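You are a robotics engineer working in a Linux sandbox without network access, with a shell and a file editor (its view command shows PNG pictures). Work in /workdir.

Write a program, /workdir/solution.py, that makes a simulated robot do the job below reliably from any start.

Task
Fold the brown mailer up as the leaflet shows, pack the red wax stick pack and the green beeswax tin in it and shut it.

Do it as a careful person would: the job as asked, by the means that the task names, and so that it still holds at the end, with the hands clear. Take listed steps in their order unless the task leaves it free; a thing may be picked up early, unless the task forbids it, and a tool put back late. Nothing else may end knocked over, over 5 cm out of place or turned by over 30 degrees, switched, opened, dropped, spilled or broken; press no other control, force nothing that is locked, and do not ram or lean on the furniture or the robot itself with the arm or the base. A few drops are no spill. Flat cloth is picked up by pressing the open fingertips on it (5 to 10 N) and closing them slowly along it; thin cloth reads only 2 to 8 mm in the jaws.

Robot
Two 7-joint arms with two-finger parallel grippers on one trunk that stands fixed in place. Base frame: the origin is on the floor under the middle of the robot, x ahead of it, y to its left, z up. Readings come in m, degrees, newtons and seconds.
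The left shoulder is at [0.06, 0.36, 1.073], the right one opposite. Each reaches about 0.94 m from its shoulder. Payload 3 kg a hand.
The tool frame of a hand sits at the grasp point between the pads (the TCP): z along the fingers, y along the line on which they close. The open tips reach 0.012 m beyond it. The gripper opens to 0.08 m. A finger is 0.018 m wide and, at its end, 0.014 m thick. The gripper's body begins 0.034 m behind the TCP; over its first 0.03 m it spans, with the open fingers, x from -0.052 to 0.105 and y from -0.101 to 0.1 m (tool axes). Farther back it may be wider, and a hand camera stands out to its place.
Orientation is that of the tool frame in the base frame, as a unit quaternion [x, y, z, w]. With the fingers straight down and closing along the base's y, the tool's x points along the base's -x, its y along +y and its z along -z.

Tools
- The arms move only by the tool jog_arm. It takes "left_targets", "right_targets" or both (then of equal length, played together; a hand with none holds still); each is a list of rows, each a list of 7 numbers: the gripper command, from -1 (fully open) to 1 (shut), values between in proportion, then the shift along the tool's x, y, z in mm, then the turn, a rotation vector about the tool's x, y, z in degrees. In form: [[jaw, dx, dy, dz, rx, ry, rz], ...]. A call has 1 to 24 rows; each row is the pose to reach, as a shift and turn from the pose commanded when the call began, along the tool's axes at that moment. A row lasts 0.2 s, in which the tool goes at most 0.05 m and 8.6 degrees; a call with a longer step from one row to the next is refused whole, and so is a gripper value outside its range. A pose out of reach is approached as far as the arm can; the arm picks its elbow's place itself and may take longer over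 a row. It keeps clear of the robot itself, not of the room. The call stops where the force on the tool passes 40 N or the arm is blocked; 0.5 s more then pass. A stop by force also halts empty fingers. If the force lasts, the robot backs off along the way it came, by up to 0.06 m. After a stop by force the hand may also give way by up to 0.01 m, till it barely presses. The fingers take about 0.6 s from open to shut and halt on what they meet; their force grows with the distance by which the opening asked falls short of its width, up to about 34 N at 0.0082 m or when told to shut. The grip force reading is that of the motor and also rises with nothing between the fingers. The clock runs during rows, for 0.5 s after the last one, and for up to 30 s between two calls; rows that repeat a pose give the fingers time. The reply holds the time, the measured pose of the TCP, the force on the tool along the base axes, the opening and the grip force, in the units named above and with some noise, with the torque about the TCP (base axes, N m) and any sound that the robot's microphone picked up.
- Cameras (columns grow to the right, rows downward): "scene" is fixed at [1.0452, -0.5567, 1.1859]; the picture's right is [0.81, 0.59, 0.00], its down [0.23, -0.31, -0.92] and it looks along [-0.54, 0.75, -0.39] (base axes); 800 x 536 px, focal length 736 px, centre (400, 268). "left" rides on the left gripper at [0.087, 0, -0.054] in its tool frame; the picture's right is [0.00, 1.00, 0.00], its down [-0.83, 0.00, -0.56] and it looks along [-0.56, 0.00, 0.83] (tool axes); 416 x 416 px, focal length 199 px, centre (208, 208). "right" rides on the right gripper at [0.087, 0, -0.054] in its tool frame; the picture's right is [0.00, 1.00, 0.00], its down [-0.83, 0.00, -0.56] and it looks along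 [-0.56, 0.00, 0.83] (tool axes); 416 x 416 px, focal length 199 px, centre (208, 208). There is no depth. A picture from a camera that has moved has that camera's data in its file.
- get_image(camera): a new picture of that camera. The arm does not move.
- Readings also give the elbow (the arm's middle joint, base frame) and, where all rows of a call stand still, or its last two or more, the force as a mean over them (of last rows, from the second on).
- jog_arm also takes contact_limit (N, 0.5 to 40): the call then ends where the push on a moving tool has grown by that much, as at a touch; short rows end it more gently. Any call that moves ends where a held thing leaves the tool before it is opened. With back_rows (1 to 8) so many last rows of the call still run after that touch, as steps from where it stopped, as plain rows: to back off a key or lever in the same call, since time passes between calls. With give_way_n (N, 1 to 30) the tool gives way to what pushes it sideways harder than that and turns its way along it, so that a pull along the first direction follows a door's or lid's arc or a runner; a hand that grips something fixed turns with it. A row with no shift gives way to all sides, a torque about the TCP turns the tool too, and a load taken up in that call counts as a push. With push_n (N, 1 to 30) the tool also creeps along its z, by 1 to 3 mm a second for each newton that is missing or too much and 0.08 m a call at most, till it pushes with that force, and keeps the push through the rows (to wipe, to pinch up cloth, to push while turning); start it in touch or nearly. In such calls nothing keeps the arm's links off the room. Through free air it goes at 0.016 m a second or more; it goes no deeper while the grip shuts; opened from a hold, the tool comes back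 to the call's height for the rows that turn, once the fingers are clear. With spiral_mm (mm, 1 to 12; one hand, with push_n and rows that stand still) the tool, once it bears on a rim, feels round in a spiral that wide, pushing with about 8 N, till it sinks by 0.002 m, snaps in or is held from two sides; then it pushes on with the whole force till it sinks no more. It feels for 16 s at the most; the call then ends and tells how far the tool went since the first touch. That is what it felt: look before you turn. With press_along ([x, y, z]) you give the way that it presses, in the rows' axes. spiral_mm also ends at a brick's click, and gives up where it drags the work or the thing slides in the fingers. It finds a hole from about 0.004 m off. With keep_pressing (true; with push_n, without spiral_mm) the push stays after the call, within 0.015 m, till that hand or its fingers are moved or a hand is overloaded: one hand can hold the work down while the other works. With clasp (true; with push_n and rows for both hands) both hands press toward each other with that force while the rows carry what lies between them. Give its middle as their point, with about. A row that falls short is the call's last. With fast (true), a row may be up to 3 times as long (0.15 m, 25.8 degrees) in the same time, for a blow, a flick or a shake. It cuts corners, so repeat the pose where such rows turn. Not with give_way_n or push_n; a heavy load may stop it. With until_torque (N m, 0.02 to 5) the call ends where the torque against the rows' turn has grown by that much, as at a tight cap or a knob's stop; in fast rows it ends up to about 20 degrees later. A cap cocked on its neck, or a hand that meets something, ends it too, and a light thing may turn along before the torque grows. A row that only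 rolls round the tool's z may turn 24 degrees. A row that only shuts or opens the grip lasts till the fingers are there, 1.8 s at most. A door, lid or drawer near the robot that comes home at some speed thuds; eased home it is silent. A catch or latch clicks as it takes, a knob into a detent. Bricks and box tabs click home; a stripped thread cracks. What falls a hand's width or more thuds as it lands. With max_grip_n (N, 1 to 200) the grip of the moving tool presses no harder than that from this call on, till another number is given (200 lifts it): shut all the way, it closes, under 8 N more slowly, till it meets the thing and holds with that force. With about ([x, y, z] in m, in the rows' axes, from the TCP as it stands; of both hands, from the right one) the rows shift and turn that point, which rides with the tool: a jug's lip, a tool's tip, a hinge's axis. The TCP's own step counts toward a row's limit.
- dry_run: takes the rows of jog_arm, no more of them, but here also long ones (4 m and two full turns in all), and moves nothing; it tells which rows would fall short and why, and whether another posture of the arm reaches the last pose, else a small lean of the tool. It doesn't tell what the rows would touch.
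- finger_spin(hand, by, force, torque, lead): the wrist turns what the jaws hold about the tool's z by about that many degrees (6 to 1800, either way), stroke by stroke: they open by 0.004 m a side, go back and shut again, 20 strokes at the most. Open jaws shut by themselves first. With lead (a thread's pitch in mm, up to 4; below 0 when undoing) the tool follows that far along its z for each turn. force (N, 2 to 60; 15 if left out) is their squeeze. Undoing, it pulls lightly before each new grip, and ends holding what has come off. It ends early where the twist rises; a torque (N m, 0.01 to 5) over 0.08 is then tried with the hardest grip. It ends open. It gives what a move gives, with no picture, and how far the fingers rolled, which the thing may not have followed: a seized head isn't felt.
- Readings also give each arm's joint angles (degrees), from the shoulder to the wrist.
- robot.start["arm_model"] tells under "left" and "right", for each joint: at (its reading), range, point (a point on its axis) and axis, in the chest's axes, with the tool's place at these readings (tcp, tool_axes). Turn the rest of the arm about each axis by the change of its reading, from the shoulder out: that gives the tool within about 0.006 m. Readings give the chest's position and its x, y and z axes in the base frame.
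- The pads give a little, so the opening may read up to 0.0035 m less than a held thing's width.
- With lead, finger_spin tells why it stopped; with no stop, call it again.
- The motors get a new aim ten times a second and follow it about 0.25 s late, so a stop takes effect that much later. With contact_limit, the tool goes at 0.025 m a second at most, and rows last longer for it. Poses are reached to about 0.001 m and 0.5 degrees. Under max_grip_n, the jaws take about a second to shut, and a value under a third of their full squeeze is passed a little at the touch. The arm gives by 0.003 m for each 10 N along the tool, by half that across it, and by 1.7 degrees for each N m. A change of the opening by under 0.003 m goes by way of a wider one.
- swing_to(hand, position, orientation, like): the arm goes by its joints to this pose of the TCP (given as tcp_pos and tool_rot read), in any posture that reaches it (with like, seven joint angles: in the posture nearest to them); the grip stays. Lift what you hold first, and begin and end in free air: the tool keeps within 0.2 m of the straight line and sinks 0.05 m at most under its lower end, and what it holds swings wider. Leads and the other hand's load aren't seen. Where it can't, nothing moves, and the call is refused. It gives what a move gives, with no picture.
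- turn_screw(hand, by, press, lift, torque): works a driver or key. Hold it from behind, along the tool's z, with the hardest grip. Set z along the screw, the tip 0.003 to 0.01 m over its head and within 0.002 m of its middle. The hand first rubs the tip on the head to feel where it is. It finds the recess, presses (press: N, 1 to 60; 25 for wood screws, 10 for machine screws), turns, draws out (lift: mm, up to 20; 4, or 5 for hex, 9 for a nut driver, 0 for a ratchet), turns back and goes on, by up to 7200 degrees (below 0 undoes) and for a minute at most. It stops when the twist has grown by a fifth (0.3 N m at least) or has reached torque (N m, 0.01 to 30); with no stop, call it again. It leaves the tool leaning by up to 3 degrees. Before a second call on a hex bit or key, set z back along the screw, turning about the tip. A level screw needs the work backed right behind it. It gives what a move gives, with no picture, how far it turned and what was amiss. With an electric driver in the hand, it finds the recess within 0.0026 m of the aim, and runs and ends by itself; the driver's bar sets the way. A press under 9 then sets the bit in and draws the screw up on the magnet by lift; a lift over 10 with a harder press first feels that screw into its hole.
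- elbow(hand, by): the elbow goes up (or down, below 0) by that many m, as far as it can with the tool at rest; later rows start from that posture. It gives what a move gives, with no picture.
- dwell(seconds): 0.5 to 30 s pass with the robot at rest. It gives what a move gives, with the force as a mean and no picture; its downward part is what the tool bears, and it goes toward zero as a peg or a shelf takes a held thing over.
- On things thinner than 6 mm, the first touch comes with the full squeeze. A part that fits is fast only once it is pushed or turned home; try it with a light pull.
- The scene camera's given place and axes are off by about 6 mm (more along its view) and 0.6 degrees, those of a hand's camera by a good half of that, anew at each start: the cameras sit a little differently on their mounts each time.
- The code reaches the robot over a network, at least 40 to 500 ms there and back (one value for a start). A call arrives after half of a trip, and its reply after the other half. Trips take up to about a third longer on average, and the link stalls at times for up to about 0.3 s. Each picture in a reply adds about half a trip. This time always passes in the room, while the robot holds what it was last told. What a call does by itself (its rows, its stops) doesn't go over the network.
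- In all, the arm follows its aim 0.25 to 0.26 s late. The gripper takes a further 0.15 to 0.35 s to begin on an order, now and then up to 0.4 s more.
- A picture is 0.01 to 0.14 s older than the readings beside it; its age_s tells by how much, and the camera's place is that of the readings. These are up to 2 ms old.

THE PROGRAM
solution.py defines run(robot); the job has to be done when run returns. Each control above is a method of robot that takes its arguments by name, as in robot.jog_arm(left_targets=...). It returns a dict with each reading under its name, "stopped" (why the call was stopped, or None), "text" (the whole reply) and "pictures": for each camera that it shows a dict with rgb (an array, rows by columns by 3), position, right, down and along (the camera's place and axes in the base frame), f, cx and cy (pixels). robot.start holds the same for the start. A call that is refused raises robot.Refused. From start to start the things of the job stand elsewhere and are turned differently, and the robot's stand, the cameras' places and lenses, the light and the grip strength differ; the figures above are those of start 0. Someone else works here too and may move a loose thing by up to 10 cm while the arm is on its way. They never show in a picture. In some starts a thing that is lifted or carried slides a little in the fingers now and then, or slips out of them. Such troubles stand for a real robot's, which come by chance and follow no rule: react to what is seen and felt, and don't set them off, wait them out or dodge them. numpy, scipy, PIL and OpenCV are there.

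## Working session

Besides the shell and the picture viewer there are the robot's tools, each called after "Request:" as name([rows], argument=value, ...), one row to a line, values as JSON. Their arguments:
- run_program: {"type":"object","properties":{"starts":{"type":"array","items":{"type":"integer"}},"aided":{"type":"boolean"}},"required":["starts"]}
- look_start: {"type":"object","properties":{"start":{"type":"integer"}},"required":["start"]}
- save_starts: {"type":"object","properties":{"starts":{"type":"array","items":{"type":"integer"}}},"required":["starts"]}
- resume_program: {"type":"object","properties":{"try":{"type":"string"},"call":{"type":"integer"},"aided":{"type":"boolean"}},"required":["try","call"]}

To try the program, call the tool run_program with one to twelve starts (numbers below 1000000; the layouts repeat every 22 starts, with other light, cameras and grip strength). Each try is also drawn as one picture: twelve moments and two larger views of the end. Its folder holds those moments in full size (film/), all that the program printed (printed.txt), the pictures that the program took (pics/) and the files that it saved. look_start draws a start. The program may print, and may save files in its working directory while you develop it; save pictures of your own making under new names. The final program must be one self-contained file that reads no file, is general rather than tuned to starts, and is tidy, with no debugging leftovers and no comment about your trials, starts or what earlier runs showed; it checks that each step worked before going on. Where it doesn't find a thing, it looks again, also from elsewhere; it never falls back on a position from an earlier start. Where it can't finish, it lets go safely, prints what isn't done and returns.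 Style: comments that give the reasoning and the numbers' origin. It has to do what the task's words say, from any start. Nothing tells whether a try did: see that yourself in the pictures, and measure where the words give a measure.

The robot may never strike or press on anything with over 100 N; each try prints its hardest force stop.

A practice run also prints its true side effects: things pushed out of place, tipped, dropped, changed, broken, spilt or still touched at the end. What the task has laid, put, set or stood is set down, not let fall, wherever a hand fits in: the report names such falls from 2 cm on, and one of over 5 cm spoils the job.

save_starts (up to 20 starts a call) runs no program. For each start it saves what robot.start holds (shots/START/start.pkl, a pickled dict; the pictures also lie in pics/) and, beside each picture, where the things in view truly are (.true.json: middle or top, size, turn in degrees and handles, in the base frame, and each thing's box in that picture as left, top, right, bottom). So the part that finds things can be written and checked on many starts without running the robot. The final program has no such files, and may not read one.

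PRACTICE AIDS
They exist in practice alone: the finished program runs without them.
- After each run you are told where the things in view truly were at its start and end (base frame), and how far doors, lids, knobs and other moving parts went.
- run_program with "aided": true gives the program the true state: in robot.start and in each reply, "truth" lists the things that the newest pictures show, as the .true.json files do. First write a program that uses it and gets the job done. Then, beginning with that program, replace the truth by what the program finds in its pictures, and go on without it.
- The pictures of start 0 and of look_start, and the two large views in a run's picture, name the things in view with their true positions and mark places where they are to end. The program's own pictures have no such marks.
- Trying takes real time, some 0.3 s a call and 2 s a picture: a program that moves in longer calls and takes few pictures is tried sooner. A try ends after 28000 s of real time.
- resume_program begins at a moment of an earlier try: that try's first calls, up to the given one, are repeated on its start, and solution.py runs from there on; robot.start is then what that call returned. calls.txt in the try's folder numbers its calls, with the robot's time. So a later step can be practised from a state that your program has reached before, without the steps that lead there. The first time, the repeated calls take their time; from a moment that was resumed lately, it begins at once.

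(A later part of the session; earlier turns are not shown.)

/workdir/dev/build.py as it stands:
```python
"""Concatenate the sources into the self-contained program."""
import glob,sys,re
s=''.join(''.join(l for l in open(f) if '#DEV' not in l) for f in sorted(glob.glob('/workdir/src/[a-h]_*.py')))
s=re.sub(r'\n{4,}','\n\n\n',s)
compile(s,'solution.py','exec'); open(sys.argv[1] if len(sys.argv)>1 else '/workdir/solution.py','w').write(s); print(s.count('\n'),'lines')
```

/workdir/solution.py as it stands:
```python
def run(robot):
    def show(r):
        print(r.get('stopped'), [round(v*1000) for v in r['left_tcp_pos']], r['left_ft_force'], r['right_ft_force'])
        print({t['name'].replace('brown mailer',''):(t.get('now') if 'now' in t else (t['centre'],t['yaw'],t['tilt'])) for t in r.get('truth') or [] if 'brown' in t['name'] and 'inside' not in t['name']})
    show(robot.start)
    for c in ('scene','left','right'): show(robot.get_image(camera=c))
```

```bash
cd /workdir && python3 dev/build.py && python3 dev/lint.py; diff solution.py /tmp/solution_087.py && echo same; wc -l solution.py src/*
```

```text
2477 lines
unused local g in track_good
unused local newtons in press
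unused local seconds in dwell
g. attrs never set: {'real'}
longest line 154
same
   2477 solution.py
      0 src/__pycache__
    151 src/a_geometry.py
    108 src/b_shapes.py
    333 src/c_sight.py
    487 src/d_robot.py
    641 src/e_steps.py
    170 src/f_places.py
    159 src/g_track.py
    496 src/h_job.py
   5022 totalwc: src/__pycache__: Is a directory
```

```bash
cd /workdir && cat src/e_steps.py
```

```text
from d_robot import *  #DEV


# ---------------------------------------------------------------------------------------------
# Hand poses at the mailer
# ---------------------------------------------------------------------------------------------

def facing(B, p, lean=0, cam=-1, edge=0):
    """A hand that closes along X, leans toward +Y and has its camera toward cam * Y.

    p is the middle between the tips or, with edge, their edge on the side edge * Y."""
    R = axes((0, -sd(lean), -cd(lean)), (0, cam, 0))
    return B @ T(A(p, float) - R[:, 0] * 9 * edge * cam, R)


def outward(B, m, x, y, z, lean=0):
    """A hand on side m that closes along X and leans outward, its camera to the front."""
    return B @ T((m * x, y, z), axes((-m * sd(lean), 0, -cd(lean)), (0, -1, 0)))


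def from_side(B, m, x, y, z, lean=62):
    """A hand that comes in low from side m and closes along Y, its camera on top."""
    return B @ T((m * x, y, z), axes((-m * sd(lean), 0, -cd(lean)), (0, 0, 1)))


def on_flap(B, m, x, y, z):
    """A hand over the side flap m that leans away from the box, to leave room for the other."""
    return facing(B @ T(R=rot_z(-90 * m)), (-m * y, x, z), 20, 1, 1)


def on_wall(hinge, out, r, a):
    """(y, z) on the outer face of a panel that lay toward out * Y, r from its crease, raised by a."""
    return hinge + out * (r * cd(a) + CARD / 2 * sd(a)), CARD / 2 + r * sd(a) - CARD / 2 * cd(a)


def before_front(B, x, r, a, lean):
    return facing(B, (x, *on_wall(-51.5, -1, r, a)), -lean, -1, 1)


def behind_back(B, r, a, lean, cam=1):
    return facing(B, (0, *on_wall(51.5, 1, r, a)), lean, cam, -1)


# ---------------------------------------------------------------------------------------------
# Holding down and lifting a flat panel
# ---------------------------------------------------------------------------------------------

def bear_on(g, h, touching, newtons=24):
    """Come down on the card slowly enough not to jolt, and press."""
    g.move({h: up(touching, -2)}, step=1.2, hold=2)
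    g.press(h, newtons)


def hold_flap(g, B, h, m):
    g.move({h: on_flap(B, m, 168, 0, CARD + 7)}, opening=64)
    bear_on(g, h, on_flap(B, m, 168, 0, CARD), 25)


def brace(g, h, way):
    """Lean the holding hand 2.6 mm (6 N) against the push to come, so that the blank can't slide."""
    g.nudge(h, 2.6 * way, step=1, hold=1)
    g.press(h, 23)


def let_go(g, h, z=100):
    g.move({h: [up(g.cmd[h], d) for d in (2, 5, 10, z)]})


def toggle(g, h, edge, way, arc, away, far=6):
    """Raise a flat panel by its end: no finger gets under it, but friction on the cut edge lifts it.

    edge: the tip against the panel's end on the table; way: along the panel toward its crease;
    arc(d): the rising path of a tip that is aimed d beyond the end. Gives that d."""
    def at(z, back):
        return T((0, 0, z) - back * way) @ edge

    for _ in range(3):
        g.move({h: at(7, far)}, step=20)
        g.move({h: at(3, far)}, step=1.5)
        g.move({h: at(3, 5)}, step=6)
        g.settle(h, at(.7, 3.5))
        g.press(h, 11, way, 2.3, 8, travel=16)
        d = (g.cmd[h] - edge)[:3, 3] @ way + 2 if g.real else 4.5
        g.st(f'squeeze {d:.1f}')  #DEV
        g.move({h: arc(d)[:3]}, step=2)
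        g.move({h: arc(d)[3:]}, step=8, hold=1)
        g.st('toggled')  #DEV
        if not g.real or np.linalg.norm(g.force(h)) > 2:  # the crease pushes back on the finger
            return d
        g.move({h: away}, step=15)
    raise Amiss('a panel would not rise')


# ---------------------------------------------------------------------------------------------
# Front and back wall. A crease rests at 0.58 of its largest bend, or up to 17 degrees below.
# P is the hand that folds and H the one that holds.
# ---------------------------------------------------------------------------------------------

def start_front(g, B, P):
    """Bend the front wall to 134, so that it rests at about 75."""
    H, x = other(P), 45 if P == 'right' else -45

    def hold(z, y=16):
        return facing(B, (0, y, z), 20, 1, 1)

    def edge(y, z):
        return facing(B, (0, y, z), 0, -1, 1)

    def push(r, a, lean=0, x=0):
        return before_front(B, x, r, a, lean)

    g.enter({P: edge(-140, 150), H: hold(150, 60)})
    g.move({H: [hold(40), hold(9)], P: [edge(-125, 40), edge(-118, 7)]}, opening={H: 60, P: 40})
    bear_on(g, H, hold(CARD), 20)
    brace(g, H, -B[:3, 1])
    r = 60 - toggle(g, P, edge(-111.5, 0), B[:3, 1], lambda d: [push(60 - d, a) for a in (2, 5, 10, 20, 30, 38)],
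                    [push(75, 40), push(75, 10)])
    # Bent to 51 it stays open by 20, enough to come at its face from below.
    g.move({P: [push(r, 45), push(r + 1, 51), push(r + 3, 51), push(62, 49), push(70, 40, 5), push(70, 15, 20, x), push(64, 11, 20, x)]}, step=12)
    g.st('let go')  #DEV
    g.move({P: [push(*p, x) for p in ((57, 13, 20), (54, 22, 20), (52, 35, 22), (50, 50, 26), (47, 65, 28))]}, step=6)
    g.move({P: [push(45, a, 28, x) for a in (80, 95, 110, 125, 134)]}, step=10, hold=6)
    g.st('134')  #DEV
    g.move({P: [push(45, a, 28, x) for a in (120, 105, 90, 75, 58)]}, step=12)
    g.move({P: [push(70, 52, 20, x), facing(B, (0, -120, 130), -10)], H: [hold(20), hold(130, 110)]})


def start_back(g, B, P):
    """Hold the back wall down and lift the base off it by the front crease.

    Lifting the far end instead would bend the lid's crease, which is the weaker."""
    H = other(P)

    def hold(z):
        return facing(B, (0, 106, z), 28, 1, 1)

    def lift(r, a, lean):
        return facing(B, (0, *on_wall(51.5, -1, r, a)), -lean, 1, 1)

    g.enter({P: facing(B, (0, -120, 150), 0, 1), H: hold(130)})
    g.move({H: [hold(40), hold(9)], P: [facing(B, (0, -100, z), 0, 1, 1) for z in (70, 10)]}, opening={H: 60, P: 40})
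    bear_on(g, H, hold(CARD), 20)
    brace(g, H, -B[:3, 1])
    r = 104.5 - toggle(g, P, facing(B, (0, -53, 0), 0, 1, 1), B[:3, 1],
                       lambda d: [lift(104.5 - d, a, 0) for a in (1.5, 3, 6, 12, 20)] + [lift(104.5 - d, 30, 4)],
                       [lift(150, 25, 0), lift(152, 4, 0)], far=46)
    g.move({P: [lift(r + d, a, lean) for d, a, lean in ((0, 40, 8), (0, 50, 12), (1, 60, 16), (1, 68, 18), (1, 78, 20))]}, step=10)
    g.dwell(4)
    g.st('78')  #DEV
    g.move({P: [lift(r + 3, 60, 20), lift(r + 5, 45, 20), lift(125, 38, 15)]}, step=12)
    g.move({H: [hold(15), facing(B, (0, 160, 90), 15, 1, 1), facing(B, (0, 170, 220), 0, 1, 1)],
            P: [lift(160, 38, 10), facing(B, (0, -120, 170), 0, 1), facing(B, (0, -120, 220), 0, 1)]}, step=25)


def on_raised_flap(B, m, a, z=0):
    """The holding hand on side flap m while the base is raised by a about the back crease."""
    y, height = on_wall(51.5, -1, 87, a)
    return on_flap(B, m, 185, y + 42, height + CARD + z)


def raise_back(g, B, P, m, cam):
    """Press the base flat again, which raises the lid's end, and push that over to 126."""
    H = other(P)

    def at_tuck(a, lean, out=0):
        # The finger's face, 22 mm above its tip, meets the end of the tuck flap, 214.5 from the crease.
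        return facing(B, (0, 51.5 + 214.5 * cd(a) + out - 22 * sd(lean), 214.5 * sd(a) - 22 * cd(lean)), lean, cam, -1)

    g.enter({H: on_raised_flap(B, m, 50, 140), P: facing(B, (0, 200, 240), 0, cam)})
    g.move({H: on_raised_flap(B, m, 50, 10), P: g.cmd[P]}, opening={H: 56, P: 0})
    g.move({H: [on_raised_flap(B, m, a) for a in (45, 35, 25, 15, 5)]}, step=8)
    bear_on(g, H, on_raised_flap(B, m, 0))
    g.st('side')  #DEV
    g.move({P: [up(at_tuck(33, 5, 24), 60), at_tuck(33, 10, 20)]}, step=30)
    g.move({P: [at_tuck(*p) for p in ((35, 24), (45, 25), (55, 25), (65, 20), (78, 15), (90, 12))]
            + [behind_back(B, 190, *p, cam) for p in ((102, 8), (115, 2), (133, -4))]}, step=18)
    g.dwell(3)
    g.st('126')  #DEV
    g.move({P: [behind_back(B, 195, *p, cam) for p in ((110, 6), (92, 16), (75, 25), (58, 30))] + [facing(B, (0, 205, 235), 0, cam)]}, step=30)
    let_go(g, H)


def crease_back(g, B, P, m):
    """Press the back wall over to about 149, so that it rests at 87."""
    H = other(P)
    g.enter({P: facing(B, (0, 205, 235), 0, 1), H: on_raised_flap(B, m, 0, 100)})
    g.move({H: on_raised_flap(B, m, 0, 7), P: g.cmd[P]}, opening={H: 56, P: 0})
    bear_on(g, H, on_raised_flap(B, m, 0))
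    g.move({P: [facing(B, (0, y, z), lean, 1) for y, z, lean in ((207, 125, 0), (170, 82, 24), (125, 47, 45))]}, step=25)
    g.move({P: [behind_back(B, 50, *p) for p in ((80, 45), (95, 36), (110, 25), (128, 18))]}, step=10)
    g.move({P: behind_back(B, 50, 141, 12)}, step=3, hold=1)
    g.press(P, 16, B[:3, :3] @ (0, -sd(146), cd(146)), 2, 4, 1.5, travel=20)
    g.dwell(5)
    g.st('152')  #DEV
    g.move({P: [behind_back(B, 50, *p) for p in ((140, 14), (130, 18), (110, 28), (90, 40), (75, 45))]}, step=8, hold=2)
    g.move({P: [facing(B, (0, y, z), lean, 1) for y, z, lean in ((120, 80, 35), (150, 160, 15), (150, 270, 0))]})
    let_go(g, H)


def crease_front(g, B, P, m):
    """Press the front wall over to about 149, so that it rests at 87."""
    def push(r, a, lean=28):
        return before_front(B, m * 20, r, a, lean)

    g.enter({P: facing(B, (m * 20, -140, 130), 0, -1, 1), other(P): on_flap(B, -m, 168, 0, 130)})
    hold_flap(g, B, other(P), -m)
    g.move({P: [push(85, 30, 20), push(52, 35, 24)] + [push(45, a) for a in (50, 65, 80, 95, 110, 128)]}, step=12, opening=40)
    g.move({P: push(45, 141)}, step=3, hold=1)
    g.press(P, 17, B[:3, :3] @ (0, sd(146), cd(146)), 2, 4, 1.5, travel=20)
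    g.dwell(5)
    g.st('152')  #DEV
    g.move({P: [push(45, a) for a in (140, 130, 115, 100, 85, 66)]}, step=8)
    g.move({P: facing(B, (m * 60, -120, 110), -10)})
    let_go(g, other(P))


# ---------------------------------------------------------------------------------------------
# Ears and side walls
# ---------------------------------------------------------------------------------------------

def one_finger(B, m, end, p, lean, yaw):
    """The open hand on side m, turned by yaw from closing along X; p is the tip that works at this end."""
    R = rot_z(m * yaw) @ axes((0, sd(lean), -cd(lean)), (0, -1, 0))
    return B @ T((A(p, float) + 47 * end * A([cd(yaw), sd(yaw), 0])) * (m, 1, 1), R)


def on_ear(B, m, end, a, lift=0):
    """A fingertip on the outer face of the front (end = -1) or back ear, folded by a.

    It stays low: a higher push would tip the wall and dig the ear's corner into the flap. It rises
    by 3 + lift before 96, where that corner crosses the slot in the base."""
    if end > 0:
        r, z, lean, yaw = np.interp(a, (55, 100, 140), (46, 41, 38)), 18, 28, np.clip(85 - 1.1 * a, 0, 85)
    else:
        r, z, lean, yaw = np.interp(a, (55, 100, 140), (44, 38, 36)), 19, np.interp(a, (100, 160), (28, 5)), 90
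    n, z = A([sd(a), end * cd(a)]), z + np.interp(a, (65, 100), (-1 - lift / 2, 2 + lift / 2))
    depth = CARD / 2 + 7 * abs(n @ (cd(yaw), sd(yaw))) + 9 * cd(lean) * abs(n @ (-sd(yaw), cd(yaw)))
    return one_finger(B, m, end, (*((85, end * 51.5) + r * A([cd(a), -end * sd(a)]) + n * depth), z), lean, yaw)


def fold_ear(g, B, P, m, end):
    """Sweep an ear in to 165."""
    way_in = (180, 90, 125, 18), (165, 100, 70, 24), (145, 108, 30, 28), (125, 106, 19, 28)
    way_in = [one_finger(B, m, end, (x, end * y, z), lean, 88) for x, y, z, lean in way_in]
    g.enter({P: way_in[0], other(P): on_flap(B, -m, 168, 0, 130)})
    hold_flap(g, B, other(P), -m)
    g.move({P: way_in[1:]}, opening=80, step=30)
    lift = 5 * min(g.failures, 2)  # if its corner has caught, the ear is drawn up more
    g.move({P: [on_ear(B, m, end, a, lift) for a in range(-10, 81, 15)]}, step=10)
    g.st('80')  #DEV
    g.fault(('ear', m, end))  #DEV
    g.move({P: [on_ear(B, m, end, a, lift * (a < 115)) for a in (*range(95, 160, 15), 165)]}, step=6, contact_limit=8 + lift / 2)
    g.dwell(2)
    g.st('165')  #DEV
    g.move({P: [on_ear(B, m, end, a) for a in (150, 135, 120, 105, 90)]}, step=8)
    g.move({P: [one_finger(B, m, end, p, lean, 45 - 45 * end) for p, lean in (((125, end * 12, 30), 28), ((175, -20, 95), 15))]}, step=25)
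    let_go(g, other(P))


def square_walls(g, B, P, m):
    """Push both walls up to 87. The side walls latch only between them if they don't lean inward."""
    def at_lid(y, z):
        return facing(B, (m * 25, y, z), -8, -1, -1)

    g.enter({P: facing(B, (m * 60, -95, 110), -15), other(P): on_flap(B, -m, 168, 0, 130)})
    hold_flap(g, B, other(P), -m)
    g.move({P: before_front(B, m * 35, 50, 62, 15)}, opening=40)
    g.move({P: [before_front(B, m * 35, r, a, 15) for r, a in ((48, 80), (46, 87))]}, step=3, hold=2)
    g.st('front up')  #DEV
    g.move({P: before_front(B, m * 35, 46, 78, 15)}, step=3)
    g.move({P: [facing(B, (m * 35, -80, 90), -15), facing(B, (m * 25, -20, 240), -8), at_lid(135, 240), at_lid(135, 185)]})
    g.move({P: [at_lid(85, 195), at_lid(56, 195)]}, step=8, hold=2)
    g.st('back up')  #DEV
    g.move({P: at_lid(80, 195)}, step=6)
    g.move({P: at_lid(85, 245)})
    let_go(g, other(P))


ROLLING = 44  # opening of the hand that rolls a side wall over


def astride(B, m, z, lean):
    """The outer finger's inner corner on the upright outer wall, at height z."""
    return outward(B, m, 91 - ROLLING / 2 * cd(lean), -22, z + ROLLING / 2 * sd(lean), lean)


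def lift_by_inner_wall(g, B, h, m):
    """If the inner wall has stood up and left the outer one flat, pinch it and draw that up to 75."""
    x = m * apply(inv(g.box.pose) @ g.box.slabs()['inner', m][0], (0, 42, 0))[0]
    g.move({h: [outward(B, m, x, -22, z) for z in (110, 70)]}, opening=ROLLING)
    g.move({h: outward(B, m, x, -22, 36)}, step=8)
    g.move({h: outward(B, m, 156, -22, 36)}, step=4)
    g.move({h: g.cmd[h]}, opening=0, max_grip_n=15)
    g.st('pinched')  #DEV
    g.move({h: [outward(B, m, 88.3 + 67.8 * cd(a), -22, 36 + 67.8 * sd(a)) for a in range(15, 76, 15)]}, step=6, hold=4)
    g.st('lifted')  #DEV
    g.move({h: g.cmd[h]}, opening=ROLLING, max_grip_n=200)
    g.move({h: outward(B, m, 125, -22, 135)}, step=10)
    g.st('freed')  #DEV


def roll_side(g, B, P, m, second):
    """Raise a side flap, roll its inner wall over the ears and press it into its slot.

    The other hand holds the far flap or, for the second side, the finished wall."""
    H, rise = other(P), 3 if second else 13  # the first side lifts the box a little as it rolls

    def tip(x, z, lean=0):
        # The inner finger's edge at (x, z).
        return outward(B, m, x + (ROLLING / 2 + 14) * cd(lean), -22, z - (ROLLING / 2 + 14) * sd(lean), lean)

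    def arc(d, angles=(2, 5, 10, 20, 32, 45)):
        # The 6.7 mm strip turns about half as far as the inner wall.
        return [tip(149.4 + 6.7 * cd(a / 2) + (57.9 - d) * cd(a) + .8 * sd(a), 1.5 + 6.7 * sd(a / 2) + (57.9 - d) * sd(a) - .8 * cd(a))
                for a in angles]

    def on_top(z):
        return outward(B, -m, 85 + 47, -22, z)

    g.enter({P: tip(220, 140), H: on_top(130) if second else on_flap(B, -m, 168, 0, 130)})
    if second:
        g.move({H: on_top(71)}, opening=80, step=20)
        bear_on(g, H, on_top(64.5), 25)
    else:
        hold_flap(g, B, H, -m)
    raised = g.box['top', m] + g.box['inner', m] if g.real else 0
    slack = raised > 62  # an earlier attempt has taken the spring out of the inner wall
    if g.real and g.box['outer', m] > 25:
        # The wall is half rolled already: come down outside it and push it up.
        g.move({P: [T(x * m * B[:3, 0]) @ astride(B, m, z, 30) for x, z in ((85, 95), (70, 50), (45, 44), (0, 42))]}, opening=ROLLING, step=8)
    else:
        if slack:
            lift_by_inner_wall(g, B, P, m)
            g.move({P: [tip(205, 135), tip(195, 50, 22), tip(163, 50, 28)]}, step=15)
        else:
            g.move({P: tip(223, 30)}, opening=ROLLING)
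            g.feel_down({P: tip(221, 10)})
            g.nudge(H, 2.6 * m * B[:3, 0], step=1)
            if raised < 25:
                d = toggle(g, P, tip(214, 0), -m * B[:3, 0], arc, [tip(215, 50), tip(225, 30)])
                g.move({P: arc(d, (58, 70))}, step=8, hold=1)
                g.move({P: [tip(182, 62), tip(205, 55), tip(222, 30)]}, step=15)
            # Now the end stands off the table: get under it, and wipe up and over with the finger's side.
            g.move({P: [tip(219, 4), tip(213, 4), tip(207, 13, 5), tip(195, 24, 12), tip(178, 33, 18), tip(163, 41, 22)]}, step=8)
        g.move({P: [tip(x, z + k * rise, lean) for x, z, k, lean in ((151, 54, .4, 25), (136, 73, .8, 28), (116, 85, 1, 30), (90, 87, .8, 30))]}, step=10)
        g.st('3/4')  #DEV
        g.move({P: [tip(62, 80 + .3 * rise, 30)] + [astride(B, m, z, 30) for z in ((54, 42) if slack else (42,))]}, step=8)
    g.st('level')  #DEV
    # The holding hand has to make room. From then on it is the inner wall's spring that keeps the
    # box from sliding away, so a slack one is bent further down first.
    down = [astride(B, m, 37, 20), astride(B, m, 34, 8), astride(B, m, 33, 0)]
    if slack:
        g.move({P: down[:2]}, step=4, turn=3)
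        g.st('held down')  #DEV
    g.move({H: [up(g.cmd[H], 6), T(-50 * m * B[:3, 0]) @ up(g.cmd[H], 50)]}, step=25)
    g.move({P: down[2 * slack:]}, step=4, turn=3)
    g.st('down')  #DEV
    if g.real:
        latch(g, B, P, m)
    g.move({P: astride(B, m, 100, 0)}, step=25)


def latch(g, B, h, m):
    """Pinch the double wall shut, which puts its tab over the slot, and press it home with the palm."""
    clicks = g.clicks
    for opening in (8.8, 8, 9.6, 7):  # the wall is 9.7 thick; the opening decides where the tab lands
        # The inner tip has to stay on the inner wall's face: on its end it would jam and tip the box.
        g.move({h: g.cmd[h]}, opening=30, hold=4, max_grip_n=200)
        g.move({h: astride(B, m, 29, 0)}, opening=20, step=2, hold=4)
        g.move({h: astride(B, m, 25, 0)}, step=2)
        g.move({h: g.cmd[h]}, opening=opening, hold=5)
        g.st(f'pinch {g.width(h):.1f}')  #DEV
        if opening == 8.8 > g.width(h):
            break  # the wall is not between the fingers
        if g.width(h) < 13:
            g.move({h: astride(B, m, 19, 0)}, step=2, hold=2)
            for newtons in (16, 21, 25, 28, 30, 30, 30, 30):
                # Give way to side forces, which would jam the tab.
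                F = g.force(h)
                g.nudge(h, (*F[:2] / 2.6, -min(3, (newtons - F[2]) / 3)), step=1.5, hold=2)
                g.st(f'bear {g.width(h):.1f} c{g.clicks - clicks}')  #DEV
                if g.clicks > clicks and newtons > 25:
                    break
            g.move({h: astride(B, m, 22, 0)}, step=3, hold=1)
        g.move({h: g.cmd[h]}, opening=30, hold=2)
        if g.clicks > clicks:
            return
        g.move({h: astride(B, m, 31, 0)}, step=3)
    g.move({h: g.cmd[h]}, opening=80, hold=2)  # else the inner wall springs open and hooks the finger


# ---------------------------------------------------------------------------------------------
# Wings and lid
# ---------------------------------------------------------------------------------------------

def fold_wing(g, B, P, m):
    """Push a wing round to the front of the upright lid and pinch it flat there; it rests at 100."""
    H = other(P)

    def at(x, y, z=108):
        return from_side(B, m, x, y, z)

    def push(a, r):
        return at(81.2 + r * cd(a) + 1.5 * sd(a), 85.5 - r * sd(a) + 1.5 * cd(a))

    def hold(z):
        return facing(B, (-m * 42, -51.5, z))

    g.enter({P: at(175, 90, 150), H: facing(B, (-m * 42, -60, 130))})
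    g.move({H: hold(68)}, opening=60)
    bear_on(g, H, hold(61.5), 25)
    g.move({P: [at(150, 97, 120), at(116, 95)]}, opening=40, step=20)
    g.move({P: [push(a, 35) for a in (0, 15, 30, 45)]}, step=5)
    g.move({P: [push(60, 38), push(75, 41), push(90, 43), at(66, 43), at(48, 47)]}, step=7)
    g.move({P: at(48, 48)}, opening=8, hold=3, max_grip_n=200)
    g.dwell(4)
    g.st('pinched')  #DEV
    g.move({P: g.cmd[P]}, opening=40)
    g.move({P: [at(66, 44), at(95, 44), at(130, 30, 130)]}, step=12)
    let_go(g, H, 70)


def across(B, m, y, z, lean=0):
    """A hand that closes along Y and leans to the front, its camera toward side m."""
    return B @ T((m * 20, y, z), axes((0, sd(lean), -cd(lean)), (m, 0, 0)))


def on_ridge(B, m, lid, tuck, lean):
    """Fingers 32 apart astride the crease between lid and tuck flap, one tip on each."""
    n = A([(cd(a), sd(a)) for a in (lid, lid + tuck)])
    ridge = 51.5 - 99.7 * sd(lid), 62.3 + 99.7 * cd(lid)
    return across(B, m, *(ridge + np.linalg.solve(n, CARD / 2 + 16 * (n @ (cd(lean), sd(lean))) * (-1, 1))), lean)


def shut_lid(g, B, P, m):
    """Tip the tuck flap forward by its edge, steer it in behind the front wall and press the lid down."""
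    H = other(P)

    def hold(z):
        return from_side(B, -m, 86.5 - 9 * cd(68), -10, z + 9 * sd(68), 68)

    def on_rim(a, dz=0):
        # The front finger follows the flap's edge from where it was seen to its arc about the crease.
        return across(B, m, 90.5 - 54 * sd(a) + 1.5 * cd(a) + seen * max(0, 1 - a / 20), 162 + 54 * cd(a) + 1.5 * sd(a) + dz)

    begun = g.real and g.box['tuck'] > 45  # by an attempt that was broken off
    seen = (inv(g.box.pose) @ g.box.slabs()['tuck'][0] @ (0, 54, 0, 1))[1] - 51.5 if g.real and not begun else 0
    # Bent to 120, the flap's edge passes inside the front wall's top while the lid is at 60.
    stops = (8, 112, 0), (20, 112, 3), (35, 115, 10), (50, 119, 18), (60, 120, 22), (68, 114, 22)
    g.enter({P: on_rim(0, 40), H: hold(110)})
    g.move({H: hold(71), P: on_rim(0, 40 if begun else 7)}, opening={H: 46, P: 32 if begun else 66}, step=20)
    bear_on(g, H, hold(64.5), 22)
    if begun:
        stops = [p for p in stops if p[0] > g.box['lid'] - 8]
        g.move({P: up(on_ridge(B, m, *stops[0]), 50) if stops else across(B, m, -40, 170)})
    else:
        g.move({P: on_rim(0, -1)}, step=1.2, hold=1)
        g.st('on rim')  #DEV
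        g.move({P: [on_rim(a, -1) for a in (10, 20, 30, 40)]}, step=3)
        g.st('40')  #DEV
        g.move({P: [on_rim(a) for a in (50, 62, 75, 90)] + [across(B, m, 41, 152)]}, step=6, hold=1)
        g.move({P: g.cmd[P]}, opening=32)
        g.st('closed')  #DEV
    for p in stops:
        g.move({P: on_ridge(B, m, *p)}, step=6)
        g.fault(p)  #DEV
    g.st('68')  #DEV
    g.move({P: g.cmd[P]}, opening=44)
    g.move({P: across(B, m, -40, 90, 5)}, step=5)
    g.move({P: across(B, m, -40, 70)}, step=4)
    g.move({P: across(B, m, -40, 63)}, step=1.5, hold=1)
    g.press(P, 12, most=2)
    g.dwell(4)
    g.st('pressed')  #DEV
    # The flap has pushed the front wall out a little on its way in: ease that upright again.
    g.move({P: [across(B, m, -40, 75), across(B, m, -105, 75), across(B, m, -105, 48)]}, step=20)
    g.move({P: across(B, m, -89, 48)}, step=2, hold=2)
    with contextlib.suppress(Amiss):
        g.press(P, 3.5, B[:3, 1], 2, 1.5, travel=5)
    g.st('tidied')  #DEV
    g.move({P: [across(B, m, -100, 48), across(B, m, -100, 130)]}, step=20)
    g.move({H: [up(g.cmd[H], 8), from_side(B, -m, 140, -10, 130, 68)]})


# ---------------------------------------------------------------------------------------------
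# Moving the mailer from B to B2
# ---------------------------------------------------------------------------------------------

def course(B, B2, bow, t):
    """The mailer's pose at the share t of its way, which bulges by the vector bow."""
    return T(bow * sd(180 * t)) @ lerp(B, B2, t)


def slide_blank(g, B, B2, bow, P, turns, sense):
    """Take the flat blank along between two shut hands, set in opposite corners of ear and side flap."""
    def both(F, z, slack):
        poses = {}
        for h, m, turn in zip((P, other(P)), (-1, 1), turns):
            half = A([14, 9] if turn % 180 else [9, 14])  # of the two shut tips
            corner = (A([132, 53]) + half + slack) * (m, m * sense)
            poses[h] = F @ T((*corner, z), axes(DOWN, (cd(turn), sd(turn), 0)))
        return poses

    g.enter(both(B, 110, 9))
    g.move(both(B, 26, 9), opening=0, step=25)
    g.feel_down(both(B, 8, 9))
    g.move(both(B, 3, 9), step=1.5)
    for h, pose in both(B, 1.3, 9).items():
        g.settle(h, pose)
    low = {h: (g.cmd[h] - pose)[2, 3] for h, pose in both(B, 1.3, 9).items()}
    for t in np.linspace(0, 1, int(max(gap(B, B2) / A([22, 8]))) + 2):
        g.move({h: up(pose, low[h]) for h, pose in both(course(B, B2, bow, t), 1.3, .8).items()}, step=2.5, hold=1)
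        g.st('slide')  #DEV
        for h in HANDS if g.real else ():  # keep the tips between the table and the card's top
            low[h] += .7 * (TABLE + 1.3 - g.pose(h)[2, 3])
    g.move(both(B2, 3, 6), step=3)
    g.move(both(B2, 110, 9))


def pinch_and_drag(g, h, grasp, clear, B, B2, bow):
    """grasp and clear are the hand's poses on a wall and off it, in the mailer's frame."""
    g.enter({h: up(B @ clear, 60)})
    g.move({h: [B @ clear, B @ grasp]}, opening=36, step=25)
    g.move({h: g.cmd[h]}, opening=0, max_grip_n=20)
    g.move({h: [up(course(B, B2, bow, t) @ grasp, 1) for t in np.linspace(0, 1, 7)] + [B2 @ grasp]}, step=8, turn=3, hold=1)
    g.st('dragged')  #DEV
    g.move({h: g.cmd[h]}, opening=36, max_grip_n=200)
    g.move({h: [B2 @ clear, up(B2 @ clear, 60)]}, step=25)


def drag_by_front(g, B, B2, bow, h, m, a):
    """Pinch the front wall, which stands at the angle a, beside its notch."""
    grasp, clear = (T((25, -51.5 - r * cd(a), 1.5 + r * sd(a)), axes((0, cd(a), -sd(a)), (m, 0, 0))) for r in (40, 80))
    pinch_and_drag(g, h, grasp, clear, B, B2, bow)


def drag_by_side(g, B, B2, bow, h, m):
    pinch_and_drag(g, h, *(outward(np.eye(4), m, 85, -15, z) for z in (38, 80)), B, B2, bow)


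# ---------------------------------------------------------------------------------------------
# The goods
# ---------------------------------------------------------------------------------------------

GRIP_HEIGHT = 6  # of the fingertips over a good's underside
LEAN = 32        # of a hand that has to reach far


def offset_on(good, lean):
    """Where along it the pack is gripped: 8 mm off its middle, so that the hand clears the lid with
    the pack right at the back, or, from afar, near its end."""
    return 0 if good.colour == 'green' else -15 if lean else 8


def over(M, turn, offset, z, lean=0):
    """A hand over the good that lies at M, turned about it and shifted toward its own camera.

    It reaches farther if it leans away from that camera."""
    return M @ T(R=rot_z(turn)) @ T((offset + 8 * sd(lean), 0, GRIP_HEIGHT + z + 2 * sd(lean)), axes((sd(lean), 0, -cd(lean)), (1, 0, 0)))


def in_hand(g):
    """The good that is held, placed relative to where it was gripped."""
    good = copy.copy(g.held)
    good.state, good.ground = {}, g.pose(g.grasp[0]) @ g.grasp[1]
    return good


def out_of_hand(g):
    """Note that the good has left the hand; it will be sought under it."""
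    g.held.put_at(in_hand(g).pose)
    g.held = None


def grip(g, M, good, h, turn, offset, lean=0):
    g.enter({h: over(M, turn, offset, 110, lean)})
    g.move({h: over(M, turn, offset, 34, lean)}, opening=good.width + 22)
    g.look()
    g.move({h: over(M, turn, offset, 22, lean)})
    g.move({h: over(M, turn, offset, 0, lean)}, step=4, hold=1, contact_limit=8)
    g.move({h: g.cmd[h]}, opening=0, max_grip_n=20)
    if g.real:
        g.held, g.grasp = good, (h, inv(over(np.eye(4), turn, offset, 0, lean)))
        check_grip(g, h)


def check_grip(g, h):
    g.real and g.st(f'grip {g.width(h):.1f}')  #DEV
    if g.real and abs(g.width(h) + 1 - g.held.width) > 4:  # the pads give about 1 mm
        out_of_hand(g)
        raise Amiss('the hand has no hold on it')


def release(g, h, opening):
    g.move({h: g.cmd[h]}, opening=opening, hold=2, max_grip_n=200)
    if g.real:
        out_of_hand(g)


def set_aside(g, M, M2, good, h, turn, lean, height):
    """Carry a good from M to M2, no higher over the table than the things in between ask for."""
    offset = offset_on(good, lean)
    grip(g, M, good, h, turn, offset, lean)
    g.move({h: [over(F, turn, offset, z, lean) for F, z in ((M, height), (M2, height), (M2, 16))]}, step=20)
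    with contextlib.suppress(Amiss):  # if it has slid in the fingers, it meets the table early
        g.move({h: over(M2, turn, offset, 0, lean)}, step=2, hold=1, contact_limit=6)
    check_grip(g, h)
    release(g, h, good.width + 20)
    g.move({h: over(M2, turn, offset, 110, lean)})


def pick_up(g, M, good, h, turn):
    offset = offset_on(good, 0)
    grip(g, M, good, h, turn, offset)
    g.move({h: [over(M, turn, offset, z) for z in (9, 100)]}, step=25)
    check_grip(g, h)


def lay_in(g, B, good, h, m, shift):
    """Lay the pack from front to back on side m, or the tin beside it.

    The palm keeps the tips 17 mm or more over the table, and the tin's finger has to end above the
    pack, so the goods are let go about 1 cm over the floor. shift makes up for where the good sits
    in the hand."""
    x, z, lean = (34, 17, -10) if good.colour == 'red' else (-21, 22.5, 0)

    def at(dz):
        return outward(B, m, x, -6 + shift[0], z + dz, lean)

    g.enter({h: at(110)})
    check_grip(g, h)
    g.move({h: at(70)}, step=25)
    try:
        g.move({h: at(0)}, step=6, hold=1, contact_limit=6)
    except Amiss:
        # Low in the box it has met the floor or the other good, and may stay there.
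        if g.pose(h)[2, 3] > at(20)[2, 3] or g.width(h) < good.width - 5:
            raise
    g.st('down')  #DEV
    release(g, h, good.width + 7.5)
    g.move({h: [at(70), at(110)]}, step=20)
```

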